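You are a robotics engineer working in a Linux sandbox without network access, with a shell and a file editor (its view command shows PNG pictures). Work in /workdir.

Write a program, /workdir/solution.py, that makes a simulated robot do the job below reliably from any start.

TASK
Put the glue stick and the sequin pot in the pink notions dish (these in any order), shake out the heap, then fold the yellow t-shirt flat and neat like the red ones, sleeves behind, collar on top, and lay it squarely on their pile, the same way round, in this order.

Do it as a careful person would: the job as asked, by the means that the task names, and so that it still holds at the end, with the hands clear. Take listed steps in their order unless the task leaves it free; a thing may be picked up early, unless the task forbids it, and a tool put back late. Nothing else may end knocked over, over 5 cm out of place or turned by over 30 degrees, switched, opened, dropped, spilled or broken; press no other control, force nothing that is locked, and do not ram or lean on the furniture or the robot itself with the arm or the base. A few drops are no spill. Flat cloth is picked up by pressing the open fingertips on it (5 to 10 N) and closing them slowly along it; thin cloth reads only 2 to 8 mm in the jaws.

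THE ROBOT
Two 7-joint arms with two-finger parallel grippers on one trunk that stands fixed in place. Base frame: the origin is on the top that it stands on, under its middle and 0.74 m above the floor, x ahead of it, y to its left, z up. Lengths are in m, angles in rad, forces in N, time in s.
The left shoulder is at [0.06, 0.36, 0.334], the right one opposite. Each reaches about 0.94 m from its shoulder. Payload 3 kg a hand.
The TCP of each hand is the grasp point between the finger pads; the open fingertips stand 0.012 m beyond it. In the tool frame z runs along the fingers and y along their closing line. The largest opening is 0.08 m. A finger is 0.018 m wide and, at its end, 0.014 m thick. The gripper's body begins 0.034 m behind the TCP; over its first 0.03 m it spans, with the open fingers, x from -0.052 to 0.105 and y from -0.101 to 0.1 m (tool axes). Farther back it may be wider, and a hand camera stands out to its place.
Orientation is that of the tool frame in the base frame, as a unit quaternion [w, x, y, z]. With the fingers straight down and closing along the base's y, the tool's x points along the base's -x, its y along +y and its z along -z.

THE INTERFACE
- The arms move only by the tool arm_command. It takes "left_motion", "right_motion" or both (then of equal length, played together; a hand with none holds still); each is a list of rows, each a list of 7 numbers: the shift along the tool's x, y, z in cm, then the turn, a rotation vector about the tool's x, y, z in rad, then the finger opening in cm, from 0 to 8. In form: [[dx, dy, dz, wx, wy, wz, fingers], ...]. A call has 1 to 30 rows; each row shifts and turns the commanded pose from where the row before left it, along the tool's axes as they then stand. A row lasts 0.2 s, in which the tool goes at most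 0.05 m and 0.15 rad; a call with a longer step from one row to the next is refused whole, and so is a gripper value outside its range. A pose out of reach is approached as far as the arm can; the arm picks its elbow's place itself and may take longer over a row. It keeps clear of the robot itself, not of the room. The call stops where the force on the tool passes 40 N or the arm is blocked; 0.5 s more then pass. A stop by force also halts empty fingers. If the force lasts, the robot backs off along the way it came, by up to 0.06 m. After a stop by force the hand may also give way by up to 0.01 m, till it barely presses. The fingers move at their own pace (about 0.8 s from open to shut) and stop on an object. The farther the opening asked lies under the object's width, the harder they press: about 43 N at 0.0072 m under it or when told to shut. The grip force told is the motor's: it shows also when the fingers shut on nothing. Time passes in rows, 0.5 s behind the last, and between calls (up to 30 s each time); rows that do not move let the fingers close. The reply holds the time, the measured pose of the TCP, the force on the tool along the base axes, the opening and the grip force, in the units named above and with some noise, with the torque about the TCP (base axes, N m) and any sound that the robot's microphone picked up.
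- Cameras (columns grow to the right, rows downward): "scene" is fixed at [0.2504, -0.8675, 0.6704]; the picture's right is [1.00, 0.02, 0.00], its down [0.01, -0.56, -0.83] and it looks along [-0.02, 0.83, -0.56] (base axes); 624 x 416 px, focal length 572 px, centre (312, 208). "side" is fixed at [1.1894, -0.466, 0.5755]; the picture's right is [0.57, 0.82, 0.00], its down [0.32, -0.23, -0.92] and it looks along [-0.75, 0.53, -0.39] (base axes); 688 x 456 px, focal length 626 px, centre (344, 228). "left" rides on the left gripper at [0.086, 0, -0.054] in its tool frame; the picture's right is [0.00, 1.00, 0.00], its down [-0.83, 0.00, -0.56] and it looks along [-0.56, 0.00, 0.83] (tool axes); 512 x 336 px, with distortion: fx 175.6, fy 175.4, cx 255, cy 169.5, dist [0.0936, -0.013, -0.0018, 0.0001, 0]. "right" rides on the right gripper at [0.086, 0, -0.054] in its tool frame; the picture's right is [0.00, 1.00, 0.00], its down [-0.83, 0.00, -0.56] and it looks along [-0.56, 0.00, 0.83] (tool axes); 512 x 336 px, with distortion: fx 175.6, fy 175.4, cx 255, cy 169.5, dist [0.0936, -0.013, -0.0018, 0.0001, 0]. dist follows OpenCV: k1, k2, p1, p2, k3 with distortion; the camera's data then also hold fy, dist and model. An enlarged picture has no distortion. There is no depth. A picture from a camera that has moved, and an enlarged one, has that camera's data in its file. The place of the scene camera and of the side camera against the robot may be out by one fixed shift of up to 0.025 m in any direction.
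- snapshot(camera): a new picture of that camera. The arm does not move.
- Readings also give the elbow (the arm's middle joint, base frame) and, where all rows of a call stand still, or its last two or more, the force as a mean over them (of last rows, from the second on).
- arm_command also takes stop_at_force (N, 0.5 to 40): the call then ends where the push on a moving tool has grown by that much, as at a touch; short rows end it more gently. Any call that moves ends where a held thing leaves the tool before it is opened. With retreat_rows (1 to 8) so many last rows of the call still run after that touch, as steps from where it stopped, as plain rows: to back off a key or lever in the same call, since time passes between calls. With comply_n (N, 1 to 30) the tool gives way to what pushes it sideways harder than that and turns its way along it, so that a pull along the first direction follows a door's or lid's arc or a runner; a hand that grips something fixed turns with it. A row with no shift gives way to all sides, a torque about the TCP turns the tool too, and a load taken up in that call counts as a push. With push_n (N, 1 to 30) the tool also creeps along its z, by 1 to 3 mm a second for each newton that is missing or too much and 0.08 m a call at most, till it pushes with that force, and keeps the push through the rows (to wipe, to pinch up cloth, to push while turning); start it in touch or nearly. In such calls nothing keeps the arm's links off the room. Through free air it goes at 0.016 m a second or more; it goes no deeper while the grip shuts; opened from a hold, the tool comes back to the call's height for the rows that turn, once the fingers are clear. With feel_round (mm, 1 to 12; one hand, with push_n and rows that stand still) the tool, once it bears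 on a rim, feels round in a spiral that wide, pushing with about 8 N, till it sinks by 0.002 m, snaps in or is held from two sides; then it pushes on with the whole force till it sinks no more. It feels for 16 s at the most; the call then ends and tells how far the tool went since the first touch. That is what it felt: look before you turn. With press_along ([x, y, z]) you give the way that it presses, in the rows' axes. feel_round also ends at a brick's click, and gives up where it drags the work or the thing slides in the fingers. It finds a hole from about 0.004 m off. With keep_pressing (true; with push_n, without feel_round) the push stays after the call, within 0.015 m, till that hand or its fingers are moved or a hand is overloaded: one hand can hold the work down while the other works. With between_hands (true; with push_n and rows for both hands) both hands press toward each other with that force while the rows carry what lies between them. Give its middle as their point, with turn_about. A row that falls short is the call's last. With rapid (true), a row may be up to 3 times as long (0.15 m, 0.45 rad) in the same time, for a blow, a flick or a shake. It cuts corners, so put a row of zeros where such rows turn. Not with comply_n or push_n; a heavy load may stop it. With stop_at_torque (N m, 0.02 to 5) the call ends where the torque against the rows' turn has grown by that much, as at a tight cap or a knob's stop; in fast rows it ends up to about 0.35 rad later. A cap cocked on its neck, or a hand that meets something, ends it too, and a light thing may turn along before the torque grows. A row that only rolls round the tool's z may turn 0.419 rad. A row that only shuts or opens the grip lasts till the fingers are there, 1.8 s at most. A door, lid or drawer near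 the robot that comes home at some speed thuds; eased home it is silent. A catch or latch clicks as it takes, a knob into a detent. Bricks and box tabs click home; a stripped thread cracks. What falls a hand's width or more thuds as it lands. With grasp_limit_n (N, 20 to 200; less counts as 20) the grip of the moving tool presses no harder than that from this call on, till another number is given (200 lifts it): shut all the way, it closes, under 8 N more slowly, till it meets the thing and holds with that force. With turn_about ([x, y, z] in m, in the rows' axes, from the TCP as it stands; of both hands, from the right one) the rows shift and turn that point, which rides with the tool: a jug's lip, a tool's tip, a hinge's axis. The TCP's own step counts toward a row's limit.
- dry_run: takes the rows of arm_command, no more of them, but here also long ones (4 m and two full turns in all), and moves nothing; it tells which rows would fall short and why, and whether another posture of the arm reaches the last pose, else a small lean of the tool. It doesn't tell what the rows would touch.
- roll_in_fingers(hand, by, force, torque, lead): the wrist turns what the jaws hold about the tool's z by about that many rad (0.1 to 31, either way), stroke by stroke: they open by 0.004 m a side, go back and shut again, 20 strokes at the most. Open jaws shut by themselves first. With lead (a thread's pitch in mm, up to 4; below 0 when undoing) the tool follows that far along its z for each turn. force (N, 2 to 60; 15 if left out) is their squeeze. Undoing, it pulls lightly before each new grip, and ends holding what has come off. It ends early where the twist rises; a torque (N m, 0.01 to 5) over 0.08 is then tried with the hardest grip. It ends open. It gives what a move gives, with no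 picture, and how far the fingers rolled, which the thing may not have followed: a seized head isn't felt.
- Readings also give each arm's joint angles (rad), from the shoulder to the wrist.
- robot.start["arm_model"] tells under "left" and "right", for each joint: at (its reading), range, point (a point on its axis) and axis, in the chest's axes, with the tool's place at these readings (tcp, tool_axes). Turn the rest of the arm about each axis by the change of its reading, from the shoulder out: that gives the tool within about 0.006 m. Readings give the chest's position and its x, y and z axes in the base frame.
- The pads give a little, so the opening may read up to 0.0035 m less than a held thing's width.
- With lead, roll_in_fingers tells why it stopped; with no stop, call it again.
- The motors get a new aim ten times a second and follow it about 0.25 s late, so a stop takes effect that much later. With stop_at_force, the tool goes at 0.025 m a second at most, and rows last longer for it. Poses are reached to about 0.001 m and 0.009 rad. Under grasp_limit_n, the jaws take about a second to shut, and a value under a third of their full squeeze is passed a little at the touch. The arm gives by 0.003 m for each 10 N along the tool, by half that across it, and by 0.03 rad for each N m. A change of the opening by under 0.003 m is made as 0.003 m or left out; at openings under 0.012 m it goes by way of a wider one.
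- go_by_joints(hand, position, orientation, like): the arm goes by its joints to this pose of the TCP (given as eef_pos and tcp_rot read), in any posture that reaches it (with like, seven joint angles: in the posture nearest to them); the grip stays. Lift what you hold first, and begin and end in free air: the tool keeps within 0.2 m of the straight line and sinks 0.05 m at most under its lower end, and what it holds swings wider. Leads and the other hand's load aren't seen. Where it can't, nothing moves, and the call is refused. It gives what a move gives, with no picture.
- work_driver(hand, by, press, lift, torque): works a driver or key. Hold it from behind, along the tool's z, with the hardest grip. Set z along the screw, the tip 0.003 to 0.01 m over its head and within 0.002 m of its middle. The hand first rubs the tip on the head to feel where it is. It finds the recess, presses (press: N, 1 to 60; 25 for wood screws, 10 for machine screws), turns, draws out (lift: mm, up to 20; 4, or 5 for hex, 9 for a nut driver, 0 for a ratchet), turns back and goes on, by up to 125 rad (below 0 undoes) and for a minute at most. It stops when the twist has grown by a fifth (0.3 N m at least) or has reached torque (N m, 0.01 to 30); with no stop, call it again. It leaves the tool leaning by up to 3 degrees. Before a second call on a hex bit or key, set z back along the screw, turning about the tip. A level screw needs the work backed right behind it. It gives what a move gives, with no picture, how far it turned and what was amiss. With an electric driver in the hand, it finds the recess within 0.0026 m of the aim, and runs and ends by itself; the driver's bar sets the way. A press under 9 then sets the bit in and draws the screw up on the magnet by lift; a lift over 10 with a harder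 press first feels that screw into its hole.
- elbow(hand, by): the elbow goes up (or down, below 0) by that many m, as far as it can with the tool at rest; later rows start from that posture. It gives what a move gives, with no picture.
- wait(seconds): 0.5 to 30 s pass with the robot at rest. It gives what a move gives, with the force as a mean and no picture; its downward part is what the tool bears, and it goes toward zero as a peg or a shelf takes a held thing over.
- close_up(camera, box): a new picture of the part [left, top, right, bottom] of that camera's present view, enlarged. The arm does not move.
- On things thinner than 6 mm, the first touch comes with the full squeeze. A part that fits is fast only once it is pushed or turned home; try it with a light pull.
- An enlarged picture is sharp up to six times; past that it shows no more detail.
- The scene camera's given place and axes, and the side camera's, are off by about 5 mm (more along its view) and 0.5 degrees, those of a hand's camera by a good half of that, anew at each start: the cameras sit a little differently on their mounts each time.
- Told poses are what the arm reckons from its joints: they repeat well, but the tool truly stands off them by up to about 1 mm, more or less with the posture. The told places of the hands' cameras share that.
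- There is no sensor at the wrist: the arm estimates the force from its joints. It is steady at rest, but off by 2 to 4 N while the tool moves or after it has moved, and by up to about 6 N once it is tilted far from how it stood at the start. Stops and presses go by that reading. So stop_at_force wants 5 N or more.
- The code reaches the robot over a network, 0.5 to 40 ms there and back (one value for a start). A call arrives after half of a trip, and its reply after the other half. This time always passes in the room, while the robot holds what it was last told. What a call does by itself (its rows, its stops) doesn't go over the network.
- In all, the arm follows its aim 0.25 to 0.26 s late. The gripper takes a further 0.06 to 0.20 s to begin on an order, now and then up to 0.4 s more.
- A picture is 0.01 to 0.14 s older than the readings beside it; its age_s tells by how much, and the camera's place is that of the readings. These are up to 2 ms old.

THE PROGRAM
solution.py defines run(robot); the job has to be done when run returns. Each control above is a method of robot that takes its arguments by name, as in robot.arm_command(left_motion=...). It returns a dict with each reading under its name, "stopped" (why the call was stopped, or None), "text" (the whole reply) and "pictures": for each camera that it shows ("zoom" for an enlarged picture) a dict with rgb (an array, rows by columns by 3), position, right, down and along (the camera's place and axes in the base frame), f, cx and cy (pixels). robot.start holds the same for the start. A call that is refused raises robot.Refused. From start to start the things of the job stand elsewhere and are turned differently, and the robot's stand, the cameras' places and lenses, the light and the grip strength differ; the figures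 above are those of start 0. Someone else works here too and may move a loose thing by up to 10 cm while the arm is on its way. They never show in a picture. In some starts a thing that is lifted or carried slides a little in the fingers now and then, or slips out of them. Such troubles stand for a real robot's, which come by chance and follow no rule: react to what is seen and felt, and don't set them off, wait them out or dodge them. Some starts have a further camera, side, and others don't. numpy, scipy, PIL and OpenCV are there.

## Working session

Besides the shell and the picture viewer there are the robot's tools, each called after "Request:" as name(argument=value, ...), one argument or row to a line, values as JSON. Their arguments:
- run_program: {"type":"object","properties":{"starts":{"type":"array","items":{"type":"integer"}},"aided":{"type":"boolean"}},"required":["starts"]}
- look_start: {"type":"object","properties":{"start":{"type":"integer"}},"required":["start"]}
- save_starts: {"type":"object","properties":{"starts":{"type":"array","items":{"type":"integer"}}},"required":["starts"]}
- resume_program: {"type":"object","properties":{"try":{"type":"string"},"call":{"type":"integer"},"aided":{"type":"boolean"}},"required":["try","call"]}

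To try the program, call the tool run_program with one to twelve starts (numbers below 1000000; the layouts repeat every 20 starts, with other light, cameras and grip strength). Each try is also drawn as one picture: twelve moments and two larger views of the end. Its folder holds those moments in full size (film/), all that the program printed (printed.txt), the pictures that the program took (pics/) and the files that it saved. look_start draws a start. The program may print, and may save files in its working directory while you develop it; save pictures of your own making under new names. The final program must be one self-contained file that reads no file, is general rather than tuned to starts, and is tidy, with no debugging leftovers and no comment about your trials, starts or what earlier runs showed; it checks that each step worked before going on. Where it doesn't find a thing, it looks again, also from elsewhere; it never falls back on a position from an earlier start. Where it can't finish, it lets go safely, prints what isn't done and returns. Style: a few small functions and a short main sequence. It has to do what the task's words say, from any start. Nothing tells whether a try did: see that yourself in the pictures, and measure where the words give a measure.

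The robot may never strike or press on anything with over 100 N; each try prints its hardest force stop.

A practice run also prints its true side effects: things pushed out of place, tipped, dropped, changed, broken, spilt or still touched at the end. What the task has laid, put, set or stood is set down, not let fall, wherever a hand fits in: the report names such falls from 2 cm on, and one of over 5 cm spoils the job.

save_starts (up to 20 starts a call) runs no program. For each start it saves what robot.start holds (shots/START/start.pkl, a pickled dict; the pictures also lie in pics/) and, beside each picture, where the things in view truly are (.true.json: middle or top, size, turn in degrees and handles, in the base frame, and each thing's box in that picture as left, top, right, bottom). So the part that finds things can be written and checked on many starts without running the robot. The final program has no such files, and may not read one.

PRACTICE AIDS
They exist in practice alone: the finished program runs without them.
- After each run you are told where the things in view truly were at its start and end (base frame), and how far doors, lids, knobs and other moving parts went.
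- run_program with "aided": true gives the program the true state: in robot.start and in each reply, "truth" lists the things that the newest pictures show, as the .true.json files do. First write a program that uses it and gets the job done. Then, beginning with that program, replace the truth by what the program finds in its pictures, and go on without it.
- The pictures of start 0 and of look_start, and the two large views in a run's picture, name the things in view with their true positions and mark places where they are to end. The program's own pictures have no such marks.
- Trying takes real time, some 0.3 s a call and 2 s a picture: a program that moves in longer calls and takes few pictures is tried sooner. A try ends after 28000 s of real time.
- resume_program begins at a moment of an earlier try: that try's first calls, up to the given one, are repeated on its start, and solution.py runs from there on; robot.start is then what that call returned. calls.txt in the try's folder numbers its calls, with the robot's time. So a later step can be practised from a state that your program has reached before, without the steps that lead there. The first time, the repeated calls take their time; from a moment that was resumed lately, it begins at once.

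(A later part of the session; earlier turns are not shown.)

Request:
run_program(
  starts=[240,243,244,257,200,206,204,217,220,238,224,237],
  aided=true,
)

```text
start 240: the program crashed; ended at 391 s after 202 calls; force stops 0; side effects: none; picture: runs/031_start240/film.png
truly, at the start (base frame, m): glue stick middle [0.455, -0.005, 0.036], turned 21.0 degrees; pink notions dish top [0.163, -0.217, 0.004], turned 44.0 degrees; sequin pot middle [0.714, 0.312, 0.015], turned 46.0 degrees; yellow t-shirt middle [0.571, 0.151, 0.032], its own corners (two of the hem, then the upper outer ends) [[0.63, 0.099, 0.001], [0.573, 0.143, 0.001], [0.606, 0.255, 0.001], [0.556, 0.058, 0.001]], the middle of its top edge [0.528, 0.226, 0.005], 21% lying open
truly, at the end (base frame, m): glue stick middle [0.188, -0.227, 0.04], turned -72.0 degrees; pink notions dish top [0.162, -0.217, 0.004], turned 44.0 degrees; sequin pot middle [0.147, -0.187, 0.019], turned -86.0 degrees; yellow t-shirt middle [0.267, -0.047, 0.054], its own corners (two of the hem, then the upper outer ends) [[0.196, 0.0, 0.047], [0.257, 0.043, 0.049], [0.274, -0.028, 0.049], [0.259, -0.009, 0.061]], the middle of its top edge [0.191, 0.038, 0.043], 29% lying open; folded red t-shirt middle [0.251, -0.049, 0.031], turned 44.0 degrees; folded red t-shirt middle [0.259, -0.043, 0.01], turned 42.0 degrees; notions dish middle [0.162, -0.217, 0.014], turned 44.0 degrees
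truly, parts that move: quilting frame front left post lock turns from 0 (shut) to 80 (open) degrees: -0 at the start, -0 to -0 on the way, -0 at the end
Traceback (most recent call last):
  File "solution.py", line 1076, in run
    _run(_spy)
    ~~~~^^^^^^
  File "solution.py", line 956, in run
    fold_onto_pile(bot, mat)
    ~~~~~~~~~~~~~~^^^^^^^^^^
  File "solution.py", line 935, in fold_onto_pile
    if shirt and lay_on_pile(bot, site, shirt, pile) and lies_neatly(bot, pile):
                                                         ~~~~~~~~~~~^^^^^^^^^^^
  File "solution.py", line 967, in f
    ln(bot, pile); pat_down(bot, pile); ln(bot, pile)
                   ~~~~~~~~^^^^^^^^^^^
  File "solution.py", line 904, in pat_down
    if pose and press_on(bot, {LEFT: (spot, *pose)}, 8, raised=True):
                ~~~~~~~~^^^^^^^^^^^^^^^^^^^^^^^^^^^^^^^^^^^^^^^^^^^^
TypeError: _hook.<locals>.po2() got an unexpected keyword argument 'raised'

start 243: the program ran to its end; ended at 101 s after 74 calls; force stops 0; side effects: none; picture: runs/031_start243/film.png
truly, at the start (base frame, m): glue stick middle [0.649, 0.111, 0.036], turned 110.0 degrees; pink notions dish top [0.539, -0.247, 0.004], turned 100.0 degrees; sequin pot middle [0.594, 0.536, 0.015], turned 71.0 degrees; yellow t-shirt middle [0.603, 0.329, 0.032], its own corners (two of the hem, then the upper outer ends) [[0.524, 0.325, 0.001], [0.596, 0.334, 0.001], [0.652, 0.231, 0.001], [0.548, 0.406, 0.001]], the middle of its top edge [0.687, 0.307, 0.005], 21% lying open; folded red t-shirt middle [0.504, -0.045, 0.031], turned 87.0 degrees; folded red t-shirt middle [0.506, -0.033, 0.01], turned 84.0 degrees; notions dish middle [0.539, -0.247, 0.014], turned 100.0 degrees
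truly, at the end (base frame, m): glue stick middle [0.563, -0.227, 0.04], turned 54.0 degrees; pink notions dish top [0.539, -0.247, 0.004], turned 100.0 degrees; sequin pot middle [0.512, -0.238, 0.019], turned -27.0 degrees; yellow t-shirt middle [0.603, 0.329, 0.032], its own corners (two of the hem, then the upper outer ends) [[0.524, 0.325, 0.001], [0.596, 0.334, 0.001], [0.652, 0.231, 0.001], [0.548, 0.406, 0.001]], the middle of its top edge [0.687, 0.307, 0.005], 21% lying open
truly, parts that move: brown carton back bottom flap turns from 90 (shut) to 0 (open) degrees: 0 at the start, 0 to 0 on the way, 0 at the end; brown carton right bottom flap turns from 90 (shut) to 0 (open) degrees: -0 at the start, -0 to -0 on the way, -0 at the end; brown carton front bottom flap turns from 90 (shut) to 0 (open) degrees: 0 at the start, 0 to 0 on the way, 0 at the end; brown carton left bottom flap turns from 90 (shut) to 0 (open) degrees: 0 at the start, 0 to 0 on the way, 0 at the end

start 244: the program crashed; ended at 411 s after 211 calls; force stops 0; side effects: none; picture: runs/031_start244/film.png
truly, at the start (base frame, m): glue stick middle [0.514, 0.021, 0.036], turned 56.0 degrees; pink notions dish top [0.178, -0.179, 0.004], turned 47.0 degrees; sequin pot middle [0.786, 0.359, 0.015], turned 42.0 degrees; yellow t-shirt middle [0.624, 0.195, 0.032], its own corners (two of the hem, then the upper outer ends) [[0.565, 0.248, 0.001], [0.622, 0.204, 0.001], [0.589, 0.091, 0.001], [0.639, 0.288, 0.001]], the middle of its top edge [0.667, 0.121, 0.005], 21% lying open
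truly, at the end (base frame, m): glue stick middle [0.196, -0.187, 0.04], turned -40.0 degrees; pink notions dish top [0.176, -0.176, 0.004], turned 47.0 degrees; sequin pot middle [0.158, -0.146, 0.019], turned -90.0 degrees; yellow t-shirt middle [0.292, 0.002, 0.055], its own corners (two of the hem, then the upper outer ends) [[0.226, 0.023, 0.049], [0.26, 0.077, 0.052], [0.233, 0.018, 0.056], [0.277, 0.067, 0.055]], the middle of its top edge [0.212, 0.088, 0.034], 29% lying open; folded red t-shirt middle [0.294, 0.001, 0.031], turned 51.0 degrees; folded red t-shirt middle [0.296, 0.005, 0.01], turned 49.0 degrees; notions dish middle [0.176, -0.176, 0.014], turned 47.0 degrees
truly, parts that move: quilting frame front left post lock turns from 0 (shut) to 80 (open) degrees: -0 at the start, -0 to -0 on the way, -0 at the end
Traceback (most recent call last):
  File "solution.py", line 1076, in run
    _run(_spy)
    ~~~~^^^^^^
  File "solution.py", line 956, in run
    fold_onto_pile(bot, mat)
    ~~~~~~~~~~~~~~^^^^^^^^^^
  File "solution.py", line 935, in fold_onto_pile
    if shirt and lay_on_pile(bot, site, shirt, pile) and lies_neatly(bot, pile):
                                                         ~~~~~~~~~~~^^^^^^^^^^^
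  File "solution.py", line 967, in f
    ln(bot, pile); pat_down(bot, pile); ln(bot, pile)
                   ~~~~~~~~^^^^^^^^^^^
  File "solution.py", line 904, in pat_down
    if pose and press_on(bot, {LEFT: (spot, *pose)}, 8, raised=True):
                ~~~~~~~~^^^^^^^^^^^^^^^^^^^^^^^^^^^^^^^^^^^^^^^^^^^^
TypeError: _hook.<locals>.po2() got an unexpected keyword argument 'raised'

start 257: the program crashed; ended at 324 s after 185 calls; force stops 0; side effects: tee glue was dropped, not set down; glue stick was let fall 13 cm into its place; picture: runs/031_start257/film.png
truly, at the start (base frame, m): glue stick middle [0.445, 0.002, 0.036], turned 30.0 degrees; pink notions dish top [0.138, -0.207, 0.004], turned 41.0 degrees; sequin pot middle [0.728, 0.305, 0.015], turned 63.0 degrees; yellow t-shirt middle [0.571, 0.151, 0.032], its own corners (two of the hem, then the upper outer ends) [[0.63, 0.099, 0.001], [0.573, 0.143, 0.001], [0.606, 0.256, 0.001], [0.556, 0.058, 0.001]], the middle of its top edge [0.528, 0.226, 0.005], 21% lying open
truly, at the end (base frame, m): glue stick middle [0.154, -0.243, 0.017], turned -33.0 degrees; pink notions dish top [0.138, -0.207, 0.004], turned 41.0 degrees; sequin pot middle [0.123, -0.179, 0.019], turned -72.0 degrees; yellow t-shirt middle [0.262, -0.049, 0.054], its own corners (two of the hem, then the upper outer ends) [[0.205, -0.014, 0.05], [0.242, 0.019, 0.053], [0.294, 0.036, 0.055], [0.244, -0.013, 0.046]], the middle of its top edge [0.177, 0.048, 0.035], 30% lying open; folded red t-shirt middle [0.26, -0.052, 0.031], turned 46.0 degrees; folded red t-shirt middle [0.267, -0.046, 0.01], turned 43.0 degrees; notions dish middle [0.138, -0.207, 0.014], turned 41.0 degrees
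truly, parts that move: quilting frame front left post lock turns from 0 (shut) to 80 (open) degrees: -0 at the start, -0 to -0 on the way, -0 at the end
Traceback (most recent call last):
  File "solution.py", line 1076, in run
    _run(_spy)
    ~~~~^^^^^^
  File "solution.py", line 956, in run
    fold_onto_pile(bot, mat)
    ~~~~~~~~~~~~~~^^^^^^^^^^
  File "solution.py", line 935, in fold_onto_pile
    if shirt and lay_on_pile(bot, site, shirt, pile) and lies_neatly(bot, pile):
                                                         ~~~~~~~~~~~^^^^^^^^^^^
  File "solution.py", line 967, in f
    ln(bot, pile); pat_down(bot, pile); ln(bot, pile)
                   ~~~~~~~~^^^^^^^^^^^
  File "solution.py", line 904, in pat_down
    if pose and press_on(bot, {LEFT: (spot, *pose)}, 8, raised=True):
                ~~~~~~~~^^^^^^^^^^^^^^^^^^^^^^^^^^^^^^^^^^^^^^^^^^^^
TypeError: _hook.<locals>.po2() got an unexpected keyword argument 'raised'

start 200: the program crashed; ended at 358 s after 204 calls; force stops 0; side effects: none; picture: runs/031_start200/film.png
truly, at the start (base frame, m): glue stick middle [0.455, -0.005, 0.036], turned 21.0 degrees; pink notions dish top [0.163, -0.217, 0.004], turned 44.0 degrees; sequin pot middle [0.714, 0.312, 0.015], turned 46.0 degrees; yellow t-shirt middle [0.571, 0.151, 0.032], its own corners (two of the hem, then the upper outer ends) [[0.63, 0.099, 0.001], [0.573, 0.143, 0.001], [0.606, 0.255, 0.001], [0.556, 0.058, 0.001]], the middle of its top edge [0.528, 0.226, 0.005], 21% lying open
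truly, at the end (base frame, m): glue stick middle [0.189, -0.226, 0.04], turned -72.0 degrees; pink notions dish top [0.163, -0.217, 0.004], turned 44.0 degrees; sequin pot middle [0.15, -0.185, 0.019], turned -85.0 degrees; yellow t-shirt middle [0.259, -0.049, 0.055], its own corners (two of the hem, then the upper outer ends) [[0.195, -0.013, 0.052], [0.249, 0.0, 0.05], [0.216, -0.001, 0.051], [0.255, -0.005, 0.058]], the middle of its top edge [0.163, 0.033, 0.036], 32% lying open; folded red t-shirt middle [0.251, -0.049, 0.031], turned 44.0 degrees; folded red t-shirt middle [0.259, -0.043, 0.01], turned 42.0 degrees; notions dish middle [0.163, -0.217, 0.014], turned 44.0 degrees
truly, parts that move: quilting frame front left post lock turns from 0 (shut) to 80 (open) degrees: -0 at the start, -0 to -0 on the way, -0 at the end
Traceback (most recent call last):
  File "solution.py", line 1076, in run
    _run(_spy)
    ~~~~^^^^^^
  File "solution.py", line 956, in run
    fold_onto_pile(bot, mat)
    ~~~~~~~~~~~~~~^^^^^^^^^^
  File "solution.py", line 935, in fold_onto_pile
    if shirt and lay_on_pile(bot, site, shirt, pile) and lies_neatly(bot, pile):
                                                         ~~~~~~~~~~~^^^^^^^^^^^
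  File "solution.py", line 967, in f
    ln(bot, pile); pat_down(bot, pile); ln(bot, pile)
                   ~~~~~~~~^^^^^^^^^^^
  File "solution.py", line 904, in pat_down
    if pose and press_on(bot, {LEFT: (spot, *pose)}, 8, raised=True):
                ~~~~~~~~^^^^^^^^^^^^^^^^^^^^^^^^^^^^^^^^^^^^^^^^^^^^
TypeError: _hook.<locals>.po2() got an unexpected keyword argument 'raised'

start 206: the program crashed; ended at 458 s after 236 calls; force stops 0; side effects: none; picture: runs/031_start206/film.png
truly, at the start (base frame, m): glue stick middle [0.486, 0.183, 0.036], turned 73.0 degrees; pink notions dish top [0.381, -0.191, 0.004], turned 86.0 degrees; sequin pot middle [0.444, 0.574, 0.015], turned 102.0 degrees; yellow t-shirt middle [0.447, 0.361, 0.032], its own corners (two of the hem, then the upper outer ends) [[0.526, 0.365, 0.001], [0.454, 0.356, 0.001], [0.398, 0.459, 0.001], [0.502, 0.284, 0.001]], the middle of its top edge [0.363, 0.383, 0.005], 21% lying open; folded red t-shirt middle [0.392, 0.014, 0.031], turned 90.0 degrees; folded red t-shirt middle [0.393, 0.023, 0.01], turned 88.0 degrees; notions dish middle [0.381, -0.191, 0.014], turned 86.0 degrees
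truly, at the end (base frame, m): glue stick middle [0.411, -0.186, 0.04], turned 3.0 degrees; pink notions dish top [0.381, -0.191, 0.004], turned 86.0 degrees; sequin pot middle [0.355, -0.183, 0.019], turned -21.0 degrees; yellow t-shirt middle [0.404, 0.014, 0.056], its own corners (two of the hem, then the upper outer ends) [[0.298, -0.05, 0.058], [0.31, 0.064, 0.051], [0.374, 0.035, 0.047], [0.41, -0.026, 0.049]], the middle of its top edge [0.34, 0.028, 0.078], 28% lying open; folded red t-shirt middle [0.392, 0.014, 0.031], turned 90.0 degrees; folded red t-shirt middle [0.393, 0.023, 0.01], turned 88.0 degrees; notions dish middle [0.381, -0.191, 0.014], turned 86.0 degrees
truly, parts that move: quilting frame front left post lock turns from 0 (shut) to 80 (open) degrees: -0 at the start, -0 to -0 on the way, -0 at the end
Traceback (most recent call last):
  File "solution.py", line 1076, in run
    _run(_spy)
    ~~~~^^^^^^
  File "solution.py", line 956, in run
    fold_onto_pile(bot, mat)
    ~~~~~~~~~~~~~~^^^^^^^^^^
  File "solution.py", line 935, in fold_onto_pile
    if shirt and lay_on_pile(bot, site, shirt, pile) and lies_neatly(bot, pile):
                                                         ~~~~~~~~~~~^^^^^^^^^^^
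  File "solution.py", line 967, in f
    ln(bot, pile); pat_down(bot, pile); ln(bot, pile)
                   ~~~~~~~~^^^^^^^^^^^
  File "solution.py", line 904, in pat_down
    if pose and press_on(bot, {LEFT: (spot, *pose)}, 8, raised=True):
                ~~~~~~~~^^^^^^^^^^^^^^^^^^^^^^^^^^^^^^^^^^^^^^^^^^^^
TypeError: _hook.<locals>.po2() got an unexpected keyword argument 'raised'

start 204: the program crashed; ended at 433 s after 225 calls; force stops 0; side effects: none; picture: runs/031_start204/film.png
truly, at the start (base frame, m): glue stick middle [0.514, 0.021, 0.036], turned 56.0 degrees; pink notions dish top [0.178, -0.179, 0.004], turned 47.0 degrees; sequin pot middle [0.786, 0.359, 0.015], turned 42.0 degrees; yellow t-shirt middle [0.624, 0.195, 0.032], its own corners (two of the hem, then the upper outer ends) [[0.565, 0.248, 0.001], [0.622, 0.204, 0.001], [0.589, 0.091, 0.001], [0.64, 0.288, 0.001]], the middle of its top edge [0.667, 0.12, 0.005], 21% lying open
truly, at the end (base frame, m): glue stick middle [0.204, -0.19, 0.04], turned -41.0 degrees; pink notions dish top [0.178, -0.179, 0.004], turned 47.0 degrees; sequin pot middle [0.163, -0.151, 0.019], turned -91.0 degrees; yellow t-shirt middle [0.299, 0.006, 0.056], its own corners (two of the hem, then the upper outer ends) [[0.234, 0.038, 0.051], [0.265, 0.071, 0.046], [0.302, 0.073, 0.056], [0.303, 0.032, 0.067]], the middle of its top edge [0.213, 0.071, 0.044], 28% lying open; folded red t-shirt middle [0.294, 0.001, 0.031], turned 51.0 degrees; folded red t-shirt middle [0.296, 0.005, 0.01], turned 49.0 degrees; notions dish middle [0.178, -0.179, 0.014], turned 47.0 degrees
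truly, parts that move: brown carton back wall turns from 90 (shut) to 0 (open) degrees: 178 at the start, 178 to 178 on the way, 178 at the end; brown carton back bottom flap turns from 90 (shut) to 0 (open) degrees: 0 at the start, 0 to 0 on the way, 0 at the end; brown carton right bottom flap turns from 90 (shut) to 0 (open) degrees: -0 at the start, -0 to -0 on the way, -0 at the end; brown carton left wall turns from 90 (shut) to 0 (open) degrees: 2 at the start, 2 to 2 on the way, 2 at the end; brown carton front bottom flap turns from 90 (shut) to 0 (open) degrees: 0 at the start, 0 to 0 on the way, 0 at the end; brown carton left bottom flap turns from 90 (shut) to 0 (open) degrees: 0 at the start, 0 to 0 on the way, 0 at the end; quilting frame front left post lock turns from 0 (shut) to 80 (open) degrees: -0 at the start, -0 to -0 on the way, -0 at the end
Traceback (most recent call last):
  File "solution.py", line 1076, in run
    _run(_spy)
    ~~~~^^^^^^
  File "solution.py", line 956, in run
    fold_onto_pile(bot, mat)
    ~~~~~~~~~~~~~~^^^^^^^^^^
  File "solution.py", line 935, in fold_onto_pile
    if shirt and lay_on_pile(bot, site, shirt, pile) and lies_neatly(bot, pile):
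                                                         ~~~~~~~~~~~^^^^^^^^^^^
  File "solution.py", line 967, in f
    ln(bot, pile); pat_down(bot, pile); ln(bot, pile)
                   ~~~~~~~~^^^^^^^^^^^
  File "solution.py", line 904, in pat_down
    if pose and press_on(bot, {LEFT: (spot, *pose)}, 8, raised=True):
                ~~~~~~~~^^^^^^^^^^^^^^^^^^^^^^^^^^^^^^^^^^^^^^^^^^^^
TypeError: _hook.<locals>.po2() got an unexpected keyword argument 'raised'

start 217: the program crashed; ended at 285 s after 160 calls; force stops 0; side effects: none; picture: runs/031_start217/film.png
truly, at the start (base frame, m): glue stick middle [0.445, 0.002, 0.036], turned 30.0 degrees; pink notions dish top [0.138, -0.207, 0.004], turned 41.0 degrees; sequin pot middle [0.728, 0.305, 0.015], turned 63.0 degrees; yellow t-shirt middle [0.571, 0.151, 0.032], its own corners (two of the hem, then the upper outer ends) [[0.63, 0.099, 0.001], [0.573, 0.143, 0.001], [0.606, 0.256, 0.001], [0.556, 0.058, 0.001]], the middle of its top edge [0.528, 0.226, 0.005], 21% lying open
truly, at the end (base frame, m): glue stick middle [0.166, -0.219, 0.04], turned -67.0 degrees; pink notions dish top [0.138, -0.207, 0.004], turned 41.0 degrees; sequin pot middle [0.132, -0.178, 0.019], turned -73.0 degrees; yellow t-shirt middle [0.268, -0.045, 0.055], its own corners (two of the hem, then the upper outer ends) [[0.209, 0.015, 0.056], [0.251, 0.064, 0.052], [0.305, 0.023, 0.061], [0.191, -0.081, 0.047]], the middle of its top edge [0.191, 0.028, 0.048], 27% lying open; folded red t-shirt middle [0.26, -0.052, 0.031], turned 46.0 degrees; folded red t-shirt middle [0.267, -0.046, 0.01], turned 43.0 degrees; notions dish middle [0.138, -0.207, 0.014], turned 41.0 degrees
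truly, parts that move: quilting frame front left post lock turns from 0 (shut) to 80 (open) degrees: -0 at the start, -0 to -0 on the way, -0 at the end
Traceback (most recent call last):
  File "solution.py", line 1076, in run
    _run(_spy)
    ~~~~^^^^^^
  File "solution.py", line 956, in run
    fold_onto_pile(bot, mat)
    ~~~~~~~~~~~~~~^^^^^^^^^^
  File "solution.py", line 935, in fold_onto_pile
    if shirt and lay_on_pile(bot, site, shirt, pile) and lies_neatly(bot, pile):
                                                         ~~~~~~~~~~~^^^^^^^^^^^
  File "solution.py", line 967, in f
    ln(bot, pile); pat_down(bot, pile); ln(bot, pile)
                   ~~~~~~~~^^^^^^^^^^^
  File "solution.py", line 904, in pat_down
    if pose and press_on(bot, {LEFT: (spot, *pose)}, 8, raised=True):
                ~~~~~~~~^^^^^^^^^^^^^^^^^^^^^^^^^^^^^^^^^^^^^^^^^^^^
TypeError: _hook.<locals>.po2() got an unexpected keyword argument 'raised'

start 220: the program crashed; ended at 348 s after 187 calls; force stops 0; side effects: none; picture: runs/031_start220/film.png
truly, at the start (base frame, m): glue stick middle [0.455, -0.005, 0.036], turned 21.0 degrees; pink notions dish top [0.163, -0.217, 0.004], turned 44.0 degrees; sequin pot middle [0.714, 0.312, 0.015], turned 46.0 degrees; yellow t-shirt middle [0.571, 0.151, 0.032], its own corners (two of the hem, then the upper outer ends) [[0.63, 0.099, 0.001], [0.573, 0.143, 0.001], [0.606, 0.255, 0.001], [0.556, 0.058, 0.001]], the middle of its top edge [0.528, 0.226, 0.005], 21% lying open
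truly, at the end (base frame, m): glue stick middle [0.185, -0.225, 0.04], turned -73.0 degrees; pink notions dish top [0.162, -0.216, 0.004], turned 44.0 degrees; sequin pot middle [0.147, -0.184, 0.019], turned -86.0 degrees; yellow t-shirt middle [0.254, -0.058, 0.054], its own corners (two of the hem, then the upper outer ends) [[0.188, -0.043, 0.048], [0.254, 0.019, 0.054], [0.237, -0.022, 0.053], [0.258, -0.007, 0.056]], the middle of its top edge [0.164, 0.04, 0.037], 31% lying open; folded red t-shirt middle [0.251, -0.049, 0.031], turned 44.0 degrees; folded red t-shirt middle [0.259, -0.043, 0.01], turned 42.0 degrees; notions dish middle [0.162, -0.216, 0.014], turned 44.0 degrees
truly, parts that move: quilting frame front left post lock turns from 0 (shut) to 80 (open) degrees: -0 at the start, -0 to -0 on the way, -0 at the end
Traceback (most recent call last):
  File "solution.py", line 1076, in run
    _run(_spy)
    ~~~~^^^^^^
  File "solution.py", line 956, in run
    fold_onto_pile(bot, mat)
    ~~~~~~~~~~~~~~^^^^^^^^^^
  File "solution.py", line 935, in fold_onto_pile
    if shirt and lay_on_pile(bot, site, shirt, pile) and lies_neatly(bot, pile):
                                                         ~~~~~~~~~~~^^^^^^^^^^^
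  File "solution.py", line 967, in f
    ln(bot, pile); pat_down(bot, pile); ln(bot, pile)
                   ~~~~~~~~^^^^^^^^^^^
  File "solution.py", line 904, in pat_down
    if pose and press_on(bot, {LEFT: (spot, *pose)}, 8, raised=True):
                ~~~~~~~~^^^^^^^^^^^^^^^^^^^^^^^^^^^^^^^^^^^^^^^^^^^^
TypeError: _hook.<locals>.po2() got an unexpected keyword argument 'raised'

start 238: the program crashed; ended at 365 s after 190 calls; force stops 0; side effects: none; picture: runs/031_start238/film.png
truly, at the start (base frame, m): glue stick middle [0.463, 0.183, 0.036], turned 95.0 degrees; pink notions dish top [0.38, -0.194, 0.004], turned 89.0 degrees; sequin pot middle [0.436, 0.607, 0.015], turned 99.0 degrees; yellow t-shirt middle [0.447, 0.361, 0.032], its own corners (two of the hem, then the upper outer ends) [[0.526, 0.365, 0.001], [0.454, 0.356, 0.001], [0.398, 0.459, 0.001], [0.502, 0.284, 0.001]], the middle of its top edge [0.363, 0.383, 0.005], 21% lying open; folded red t-shirt middle [0.379, 0.003, 0.031], turned 79.0 degrees; folded red t-shirt middle [0.382, 0.016, 0.01], turned 77.0 degrees; notions dish middle [0.38, -0.194, 0.014], turned 89.0 degrees
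truly, at the end (base frame, m): glue stick middle [0.408, -0.185, 0.04], turned 29.0 degrees; pink notions dish top [0.38, -0.194, 0.004], turned 89.0 degrees; sequin pot middle [0.352, -0.187, 0.019], turned -24.0 degrees; yellow t-shirt middle [0.377, 0.006, 0.057], its own corners (two of the hem, then the upper outer ends) [[0.312, -0.008, 0.051], [0.354, 0.068, 0.048], [0.337, -0.01, 0.05], [0.33, 0.053, 0.05]], the middle of its top edge [0.26, 0.026, 0.026], 29% lying open; folded red t-shirt middle [0.379, 0.003, 0.031], turned 79.0 degrees; folded red t-shirt middle [0.382, 0.016, 0.01], turned 77.0 degrees; notions dish middle [0.38, -0.194, 0.014], turned 89.0 degrees
truly, parts that move: brown carton back bottom flap turns from 90 (shut) to 0 (open) degrees: 0 at the start, 0 to 0 on the way, 0 at the end; brown carton right bottom flap turns from 90 (shut) to 0 (open) degrees: -0 at the start, -0 to -0 on the way, -0 at the end; brown carton front bottom flap turns from 90 (shut) to 0 (open) degrees: 0 at the start, 0 to 0 on the way, 0 at the end
Traceback (most recent call last):
  File "solution.py", line 1076, in run
    _run(_spy)
    ~~~~^^^^^^
  File "solution.py", line 956, in run
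    fold_onto_pile(bot, mat)
    ~~~~~~~~~~~~~~^^^^^^^^^^
  File "solution.py", line 935, in fold_onto_pile
    if shirt and lay_on_pile(bot, site, shirt, pile) and lies_neatly(bot, pile):
                                                         ~~~~~~~~~~~^^^^^^^^^^^
  File "solution.py", line 967, in f
    ln(bot, pile); pat_down(bot, pile); ln(bot, pile)
                   ~~~~~~~~^^^^^^^^^^^
  File "solution.py", line 904, in pat_down
    if pose and press_on(bot, {LEFT: (spot, *pose)}, 8, raised=True):
                ~~~~~~~~^^^^^^^^^^^^^^^^^^^^^^^^^^^^^^^^^^^^^^^^^^^^
TypeError: _hook.<locals>.po2() got an unexpected keyword argument 'raised'

start 224: the program crashed; ended at 551 s after 280 calls; force stops 0; side effects: none; picture: runs/031_start224/film.png
truly, at the start (base frame, m): glue stick middle [0.514, 0.021, 0.036], turned 56.0 degrees; pink notions dish top [0.178, -0.179, 0.004], turned 47.0 degrees; sequin pot middle [0.786, 0.359, 0.015], turned 42.0 degrees; yellow t-shirt middle [0.624, 0.195, 0.032], its own corners (two of the hem, then the upper outer ends) [[0.565, 0.248, 0.001], [0.622, 0.204, 0.001], [0.589, 0.091, 0.001], [0.639, 0.288, 0.001]], the middle of its top edge [0.667, 0.121, 0.005], 21% lying open; folded red t-shirt middle [0.294, 0.001, 0.031], turned 51.0 degrees; folded red t-shirt middle [0.296, 0.005, 0.01], turned 49.0 degrees
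truly, at the end (base frame, m): glue stick middle [0.207, -0.189, 0.04], turned -42.0 degrees; pink notions dish top [0.178, -0.179, 0.004], turned 47.0 degrees; sequin pot middle [0.168, -0.15, 0.019], turned -34.0 degrees; yellow t-shirt middle [0.303, -0.003, 0.054], its own corners (two of the hem, then the upper outer ends) [[0.247, 0.034, 0.052], [0.267, 0.059, 0.05], [0.296, 0.076, 0.052], [0.296, 0.065, 0.061]], the middle of its top edge [0.209, 0.076, 0.042], 29% lying open; folded red t-shirt middle [0.294, 0.001, 0.031], turned 51.0 degrees; folded red t-shirt middle [0.296, 0.005, 0.01], turned 49.0 degrees; notions dish middle [0.178, -0.179, 0.014], turned 47.0 degrees
truly, parts that move: quilting frame front left post lock turns from 0 (shut) to 80 (open) degrees: -0 at the start, -0 to -0 on the way, -0 at the end
Traceback (most recent call last):
  File "solution.py", line 1076, in run
    _run(_spy)
    ~~~~^^^^^^
  File "solution.py", line 956, in run
    fold_onto_pile(bot, mat)
    ~~~~~~~~~~~~~~^^^^^^^^^^
  File "solution.py", line 935, in fold_onto_pile
    if shirt and lay_on_pile(bot, site, shirt, pile) and lies_neatly(bot, pile):
                                                         ~~~~~~~~~~~^^^^^^^^^^^
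  File "solution.py", line 967, in f
    ln(bot, pile); pat_down(bot, pile); ln(bot, pile)
                   ~~~~~~~~^^^^^^^^^^^
  File "solution.py", line 904, in pat_down
    if pose and press_on(bot, {LEFT: (spot, *pose)}, 8, raised=True):
                ~~~~~~~~^^^^^^^^^^^^^^^^^^^^^^^^^^^^^^^^^^^^^^^^^^^^
TypeError: _hook.<locals>.po2() got an unexpected keyword argument 'raised'

start 237: the program crashed; ended at 301 s after 167 calls; force stops 0; side effects: tee glue was dropped, not set down; glue stick was let fall 11 cm into its place; picture: runs/031_start237/film.png
truly, at the start (base frame, m): glue stick middle [0.445, 0.002, 0.036], turned 30.0 degrees; pink notions dish top [0.138, -0.207, 0.004], turned 41.0 degrees; sequin pot middle [0.728, 0.305, 0.015], turned 63.0 degrees; yellow t-shirt middle [0.571, 0.151, 0.032], its own corners (two of the hem, then the upper outer ends) [[0.63, 0.099, 0.001], [0.573, 0.143, 0.001], [0.606, 0.256, 0.001], [0.556, 0.058, 0.001]], the middle of its top edge [0.528, 0.226, 0.005], 21% lying open; quilting frame back left post lock middle [0.589, 1.046, 0.125], turned to -0.0 degrees (shut 0.0, open 80.0); quilting frame left rail knob middle [0.79, 0.929, 0.215], turned to 0.0 degrees (shut 0.0, open 180.0); quilting frame front left post lock middle [0.777, 0.871, 0.125], turned to -0.0 degrees (shut 0.0, open 80.0)
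truly, at the end (base frame, m): glue stick middle [0.164, -0.22, 0.04], turned -65.0 degrees; pink notions dish top [0.138, -0.207, 0.004], turned 41.0 degrees; sequin pot middle [0.125, -0.177, 0.019], turned -71.0 degrees; yellow t-shirt middle [0.272, -0.055, 0.055], its own corners (two of the hem, then the upper outer ends) [[0.192, -0.011, 0.051], [0.247, 0.05, 0.048], [0.259, -0.045, 0.047], [0.276, -0.017, 0.061]], the middle of its top edge [0.198, 0.03, 0.048], 27% lying open; folded red t-shirt middle [0.26, -0.052, 0.031], turned 46.0 degrees; folded red t-shirt middle [0.267, -0.046, 0.01], turned 43.0 degrees; notions dish middle [0.138, -0.207, 0.014], turned 41.0 degrees
truly, parts that move: quilting frame back left post lock turns from 0 (shut) to 80 (open) degrees: -0 at the start, -0 to -0 on the way, -0 at the end; quilting frame left rail knob turns from 0 (shut) to 180 (open) degrees: 0 at the start, 0 to 0 on the way, 0 at the end; quilting frame front left post lock turns from 0 (shut) to 80 (open) degrees: -0 at the start, -0 to -0 on the way, -0 at the end; brown carton back wall turns from 90 (shut) to 0 (open) degrees: 178 at the start, 178 to 178 on the way, 178 at the end; brown carton back bottom flap turns from 90 (shut) to 0 (open) degrees: 0 at the start, 0 to 0 on the way, 0 at the end; brown carton right bottom flap turns from 90 (shut) to 0 (open) degrees: -0 at the start, -0 to -0 on the way, -0 at the end; brown carton left wall turns from 90 (shut) to 0 (open) degrees: 2 at the start, 2 to 2 on the way, 2 at the end; brown carton front bottom flap turns from 90 (shut) to 0 (open) degrees: 0 at the start, 0 to 0 on the way, 0 at the end
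Traceback (most recent call last):
  File "solution.py", line 1076, in run
    _run(_spy)
    ~~~~^^^^^^
  File "solution.py", line 956, in run
    fold_onto_pile(bot, mat)
    ~~~~~~~~~~~~~~^^^^^^^^^^
  File "solution.py", line 935, in fold_onto_pile
    if shirt and lay_on_pile(bot, site, shirt, pile) and lies_neatly(bot, pile):
                                                         ~~~~~~~~~~~^^^^^^^^^^^
  File "solution.py", line 967, in f
    ln(bot, pile); pat_down(bot, pile); ln(bot, pile)
                   ~~~~~~~~^^^^^^^^^^^
  File "solution.py", line 904, in pat_down
    if pose and press_on(bot, {LEFT: (spot, *pose)}, 8, raised=True):
                ~~~~~~~~^^^^^^^^^^^^^^^^^^^^^^^^^^^^^^^^^^^^^^^^^^^^
TypeError: _hook.<locals>.po2() got an unexpected keyword argument 'raised'
```

```bash
cd /workdir && cat dev/hooks.py && cat runs/031_start243/printed.txt | tail -20; tail -30 runs/031_start243/log.txt
```

```text
# ======== development hooks
import sys, time, pickle, os
_n = [0]; _spy_pic = []
class _Spy:
    def __init__(s, r):
        s.r = r; s.start = r.start; s.Refused = r.Refused; s.truth = None; s.n = 0
        if 'time' not in s.start: s.start = dict(r.wait(seconds=0.5))
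    def __getattr__(s, name):
        def f(**kw):
            r = getattr(s.r, name)(**kw); s.n += 1
            if r.get('pictures'): s.truth = r.get('truth'); s.pic = list(r['pictures'].values())[0]
            if name in ('arm_command', 'go_by_joints'):
                hs = [h for h in HANDS if h + '_motion' in kw or kw.get('hand') == h]
                print('   #%d n%d t%.0f' % (s.n, len(kw.get(hs[0] + '_motion', [])), r['time']), *['%s %s g%.1f F%s q%s' % (h[0], np.round(r[h + '_eef_pos'], 3).tolist(), r[h + '_finger_gap'] * 1000, np.round(r[h + '_wrist_force']).astype(int).tolist(), np.round(r[h + '_joint angles'], 1).tolist()) for h in hs])
                for l in r['text'].split('\n'):
                    if not l.startswith(('time', 'left_', 'right_', 'chest', 'left joints', 'right joints', 'stops so')): print('  ! #%d' % s.n, l[:170])
            return r
        return f
def _fmt(x):
    if isinstance(x, Frame): return 'F(%.3f,%.3f,%.0f)' % (*x.origin, np.degrees(angle(x.up)))
    if isinstance(x, np.ndarray): return str(np.round(x, 3).tolist()) if x.size < 20 else 'pts'
    if isinstance(x, dict): return '{' + ' '.join(_fmt(v) for v in x.values()) + '}'
    if isinstance(x, Notion): return x.name
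    if isinstance(x, (tuple, list)): return '(' + ' '.join(map(_fmt, x)) + ')'
    if isinstance(x, (Bot, View)) or callable(x): return ''
    if isinstance(x, float): return '%.3f' % x
    return str(x)
def _trace(name, pre=False):
    f = globals()[name]
    def g(*a, **k):
        if pre: print('>', name, 'at #%d' % _spy.n, _fmt([x for x in a if not isinstance(x, Frame)]))
        r = f(*a, **k); print('<', name, _fmt(r)); return r
    globals()[name] = g
def _top(view, c, half=0.36, res=0.002, z=0.005):
    n = int(2 * half / res); X, Y = np.meshgrid(c[0] + half - res * np.arange(n), c[1] + half - res * np.arange(n), indexing='ij')
    r = ((X - view.foot[0]) / view.cell(z) + view.SIZE / 2).astype(np.float32); cc = ((Y - view.foot[1]) / view.cell(z) + view.SIZE / 2).astype(np.float32)
    im = np.ascontiguousarray(np.clip(cv2.remap(view.rgb, cc, r, cv2.INTER_LINEAR) * 255, 0, 255).astype(np.uint8)[:, :, ::-1])
    return im, lambda p: (int((c[1] + half - p[1]) / res), int((c[0] + half - p[0]) / res))
_last = {}
def _hook():
    for n in ('put_in_dish', 'hang_by_one', 'hang_by_two', 'fold_over', 'draw_nearer', 'draw_out_sleeves', 'take_by_shoulders', 'lay_on_pile'): _trace(n, True)
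    for n in ('find_mat', 'find_from_above', 'locate', 'take', 'choose_site', 'find_hem', 'lies_flat', 'is_strip', 'lies_neatly') + tuple(globals().get('_MORE', ())): _trace(n)
    see = see_shirt
    def see2(view, *a):
        r = see(view, *a)
        if r is not None:
            _n[0] += 1; im, px = _top(view, box_around(r.points)[0].origin, 0.32)
            y = [t for t in (_spy.truth or []) if t['name'].startswith('yellow')]
            if y:
                for k, q in enumerate(y[0]['own_corners'] + [y[0]['neck']]): cv2.putText(im, 'ABCDN'[k], px(q), 0, 0.5, (255, 0, 255), 1)
                cv2.putText(im, '%s top %s' % (y[0]['lies_open'], y[0]['top_z']), (5, im.shape[0] - 8), 0, 0.6, (255, 255, 255), 1)
            _last.update(im=im, px=px, name='top_%02d.png' % _n[0]); cv2.imwrite(_last['name'], im)
            pickle.dump((r.points.astype(np.float32), r.print_area, y), open('pts_%02d.pkl' % _n[0], 'wb'))
            print('look %d at #%d print %.4f' % (_n[0], _spy.n, r.print_area))
        return r
    globals()['see_shirt'] = see2
    po = press_on
    def po2(bot, poses, *a):
        r = po(bot, poses, *a); print('  pressed', *['%s lean %.2f dz %.1f F %.0f' % (h[0], np.linalg.norm(p[2]), 1000 * (bot.place(h)[2] - touch_height(p[2])), bot.now[h + '_wrist_force'][2]) for h, p in poses.items()]); return r
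    globals()['press_on'] = po2
    pin = pinch
    def pin2(bot, poses, *a, **k):
        r = pin(bot, poses, *a, **k); print('  pinch', r, [round(bot.gap(h) * 1000, 1) for h in poses])
        if _last:
            for h, p in poses.items(): cv2.circle(_last['im'], _last['px'](p[0]), 5, ((255, 255, 0) if h == LEFT else (0, 0, 255)), 2 if r else 1)
            cv2.imwrite(_last['name'], _last['im'])
        return r
    globals()['pinch'] = pin2
def _final(robot, tag='end', zs=(0, 0.1)):
    for cam in ('side', 'scene'):
        try:
            w = robot.snapshot(camera=cam)['pictures'][cam]; c = _last.get('pile')
            if c is None: return
            d = np.array([[*(c + heading(t) * 0.17), z] for t in np.arange(0, 6.3, 0.5) for z in zs]) - w['position']
            u = d @ w['right'] / (d @ w['along']) * w['f'] + w['cx']; v = d @ w['down'] / (d @ w['along']) * w['f'] + w['cy']; H, W = w['rgb'].shape[:2]
            p = robot.close_up(camera=cam, box=[int(max(0, u.min())), int(max(0, v.min())), int(min(W - 1, u.max())), int(min(H - 1, v.max()))])['pictures']['zoom']
            cv2.imwrite('%s_%s.png' % (tag, cam), p['rgb'][:, :, ::-1])
        except Exception as e: print('no final', cam, e)
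_run = globals().get('_experiment', run)
def run(robot):
    global _spy
    sys.stdout = open('log.txt', 'w', buffering=1); _spy = _Spy(robot); _hook()
    sp = see_pile
    def sp2(view):
        r = sp(view)
        if r: _last['pile'] = r.origin
        return r
    globals()['see_pile'] = sp2
    sn = Bot.snap
    def sn2(s): _last['view'] = sn(s); _spy_pic[:] = _spy.pic, _spy.truth; return _last['view']
    Bot.snap = sn2
    mv = Bot.move
    def mv2(s, ways, **k):
        r = mv(s, ways, **k)
        if k.get('rest') == 5 and globals().get('_HANG'): _final(_spy, 'hang', (0.05, 0.52))
        return r
    Bot.move = mv2
    ln = lies_neatly
    def ln2(bot, pile):
        r = ln(bot, pile); _last['k'] = _last.get('k', 0) + 1; tag = 'end%d' % _last['k']
        cv2.imwrite(tag + '_a.png', _top(_last['view'], pile.origin, 0.19, 0.0012, 0.054)[0]); _final(_spy, tag)
        pickle.dump((_spy_pic[0], bot.gains, pile.origin, pile.up, _spy_pic[1], r), open(tag + '.pkl', 'wb'))
        return r
    globals()['lies_neatly'] = globals()['_AFTER'](ln2) if '_AFTER' in globals() else ln2
    _run(_spy)
    print('END', [t for t in (_spy.truth or []) if t['name'].startswith('yellow')])
> put_in_dish at #39 ( glue stick [[0.76, 0.757], [0.137, 0.759], [0.048, 0.466], [-0.047, 0.06], [-0.042, -0.271], [0.033, -0.537], [0.75, -0.535]])
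   #40 n6 t57 l [0.377, -0.023, 0.5] g79.4 F[0, 0, -2] q[0.5, 0.0, 0.3, 1.6, -0.0, 1.8, 0.0]
   #42 n6 t59 l [0.474, -0.166, 0.36] g79.4 F[1, -1, -1] q[0.7, 0.7, 0.3, 1.0, -0.2, 1.8, 0.1]
< find_from_above F(0.535,-0.243,10)
   #44 n6 t60 l [0.378, -0.021, 0.498] g79.4 F[2, 0, 0] q[0.5, 0.0, 0.4, 1.6, -0.0, 1.8, -0.0]
   #46 n10 t63 l [0.706, 0.08, 0.24] g79.4 F[0, -1, 1] q[0.3, 0.8, 0.1, 1.0, -0.1, 1.6, 0.0]
< locate ([0.652, 0.111] None)
   #48 n5 t65 l [0.653, 0.111, 0.126] g74.6 F[0, 0, 1] q[0.3, 0.6, 0.1, 1.9, -0.1, 0.7, 0.1]
   #50 n2 t68 l [0.652, 0.112, 0.051] g74.6 F[1, 0, 2] q[0.3, 0.7, 0.1, 1.8, -0.1, 0.6, 0.1]
   #51 n1 t71 l [0.652, 0.112, 0.051] g24.6 F[1, 0, 2] q[0.3, 0.7, 0.1, 1.8, -0.1, 0.6, 0.1]
   #52 n2 t72 l [0.651, 0.112, 0.127] g24.6 F[1, 1, 0] q[0.3, 0.5, 0.1, 1.9, -0.1, 0.7, 0.1]
< take 0.052
   #53 n14 t76 l [0.564, -0.231, 0.188] g24.6 F[1, 1, 1] q[0.7, 0.9, 0.4, 1.0, -0.3, 1.2, -0.4]
   #55 n3 t77 l [0.563, -0.23, 0.097] g24.6 F[0, 1, 0] q[0.7, 1.1, 0.3, 1.1, -0.3, 1.1, -0.4]
   #56 n1 t79 l [0.563, -0.23, 0.058] g24.6 F[1, 0, 0] q[0.7, 1.1, 0.3, 1.0, -0.3, 1.0, -0.4]
   #57 n1 t80 l [0.563, -0.23, 0.058] g34.6 F[1, -1, 1] q[0.7, 1.1, 0.3, 1.0, -0.3, 1.0, -0.4]
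   #58 n3 t81 l [0.564, -0.23, 0.148] g34.6 F[0, 0, 0] q[0.7, 1.0, 0.3, 1.0, -0.3, 1.2, -0.4]
   #59 n6 t83 l [0.521, -0.181, 0.24] g80.0 F[2, -1, 0] q[0.7, 0.9, 0.3, 0.9, -0.2, 1.6, 0.1]
< locate ([0.571, -0.237] None)
   #61 n4 t84 l [0.477, -0.169, 0.361] g80.0 F[0, 0, -1] q[0.7, 0.7, 0.3, 1.0, -0.2, 1.8, 0.1]
< find_from_above F(0.535,-0.244,10)
< put_in_dish None
   #63 n6 t87 l [0.379, -0.024, 0.5] g80.0 F[0, -2, 0] q[0.6, 0.0, 0.3, 1.6, -0.0, 1.9, 0.0]
   #65 n11 t90 l [0.565, 0.399, 0.498] g80.0 F[0, 0, 0] q[0.1, 0.0, -0.2, 1.5, 0.0, 1.9, -0.0]
   #67 n7 t92 l [0.351, 0.288, 0.5] g80.0 F[0, -1, -1] q[0.2, -0.6, 0.0, 2.2, 0.0, 1.9, -0.0]
   #69 n9 t95 l [0.378, -0.022, 0.32] g80.0 F[2, 0, -1] q[0.5, 0.0, 0.4, 2.0, -0.0, 1.4, 0.0]
   #71 n11 t99 l [0.565, 0.397, 0.318] g80.0 F[0, 0, 0] q[0.0, 0.1, -0.1, 2.0, 0.0, 1.4, -0.0]
   #73 n7 t101 l [0.351, 0.287, 0.321] g80.0 F[0, -1, -1] q[0.2, -0.6, 0.1, 2.6, 0.0, 1.4, -0.0]
Not done: t-shirt shaken out, folded and on the pile (the pile of red t-shirts is not to be seen)
END [{'name': 'yellow t-shirt', 'centre': [0.603, 0.329, 0.032], 'corners': [[0.502, 0.381, 0.003], [0.651, 0.212, 0.008], [0.701, 0.285, 0.002], [0.532, 0.429, 0.004]], 'top_z': 0.111, 'own_corners': [[0.524, 0.325, 0.001], [0.596, 0.334, 0.001], [0.652, 0.231, 0.001], [0.548, 0.406, 0.001]], 'lies_open': 0.21, 'neck': [0.687, 0.307, 0.005]}]
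```

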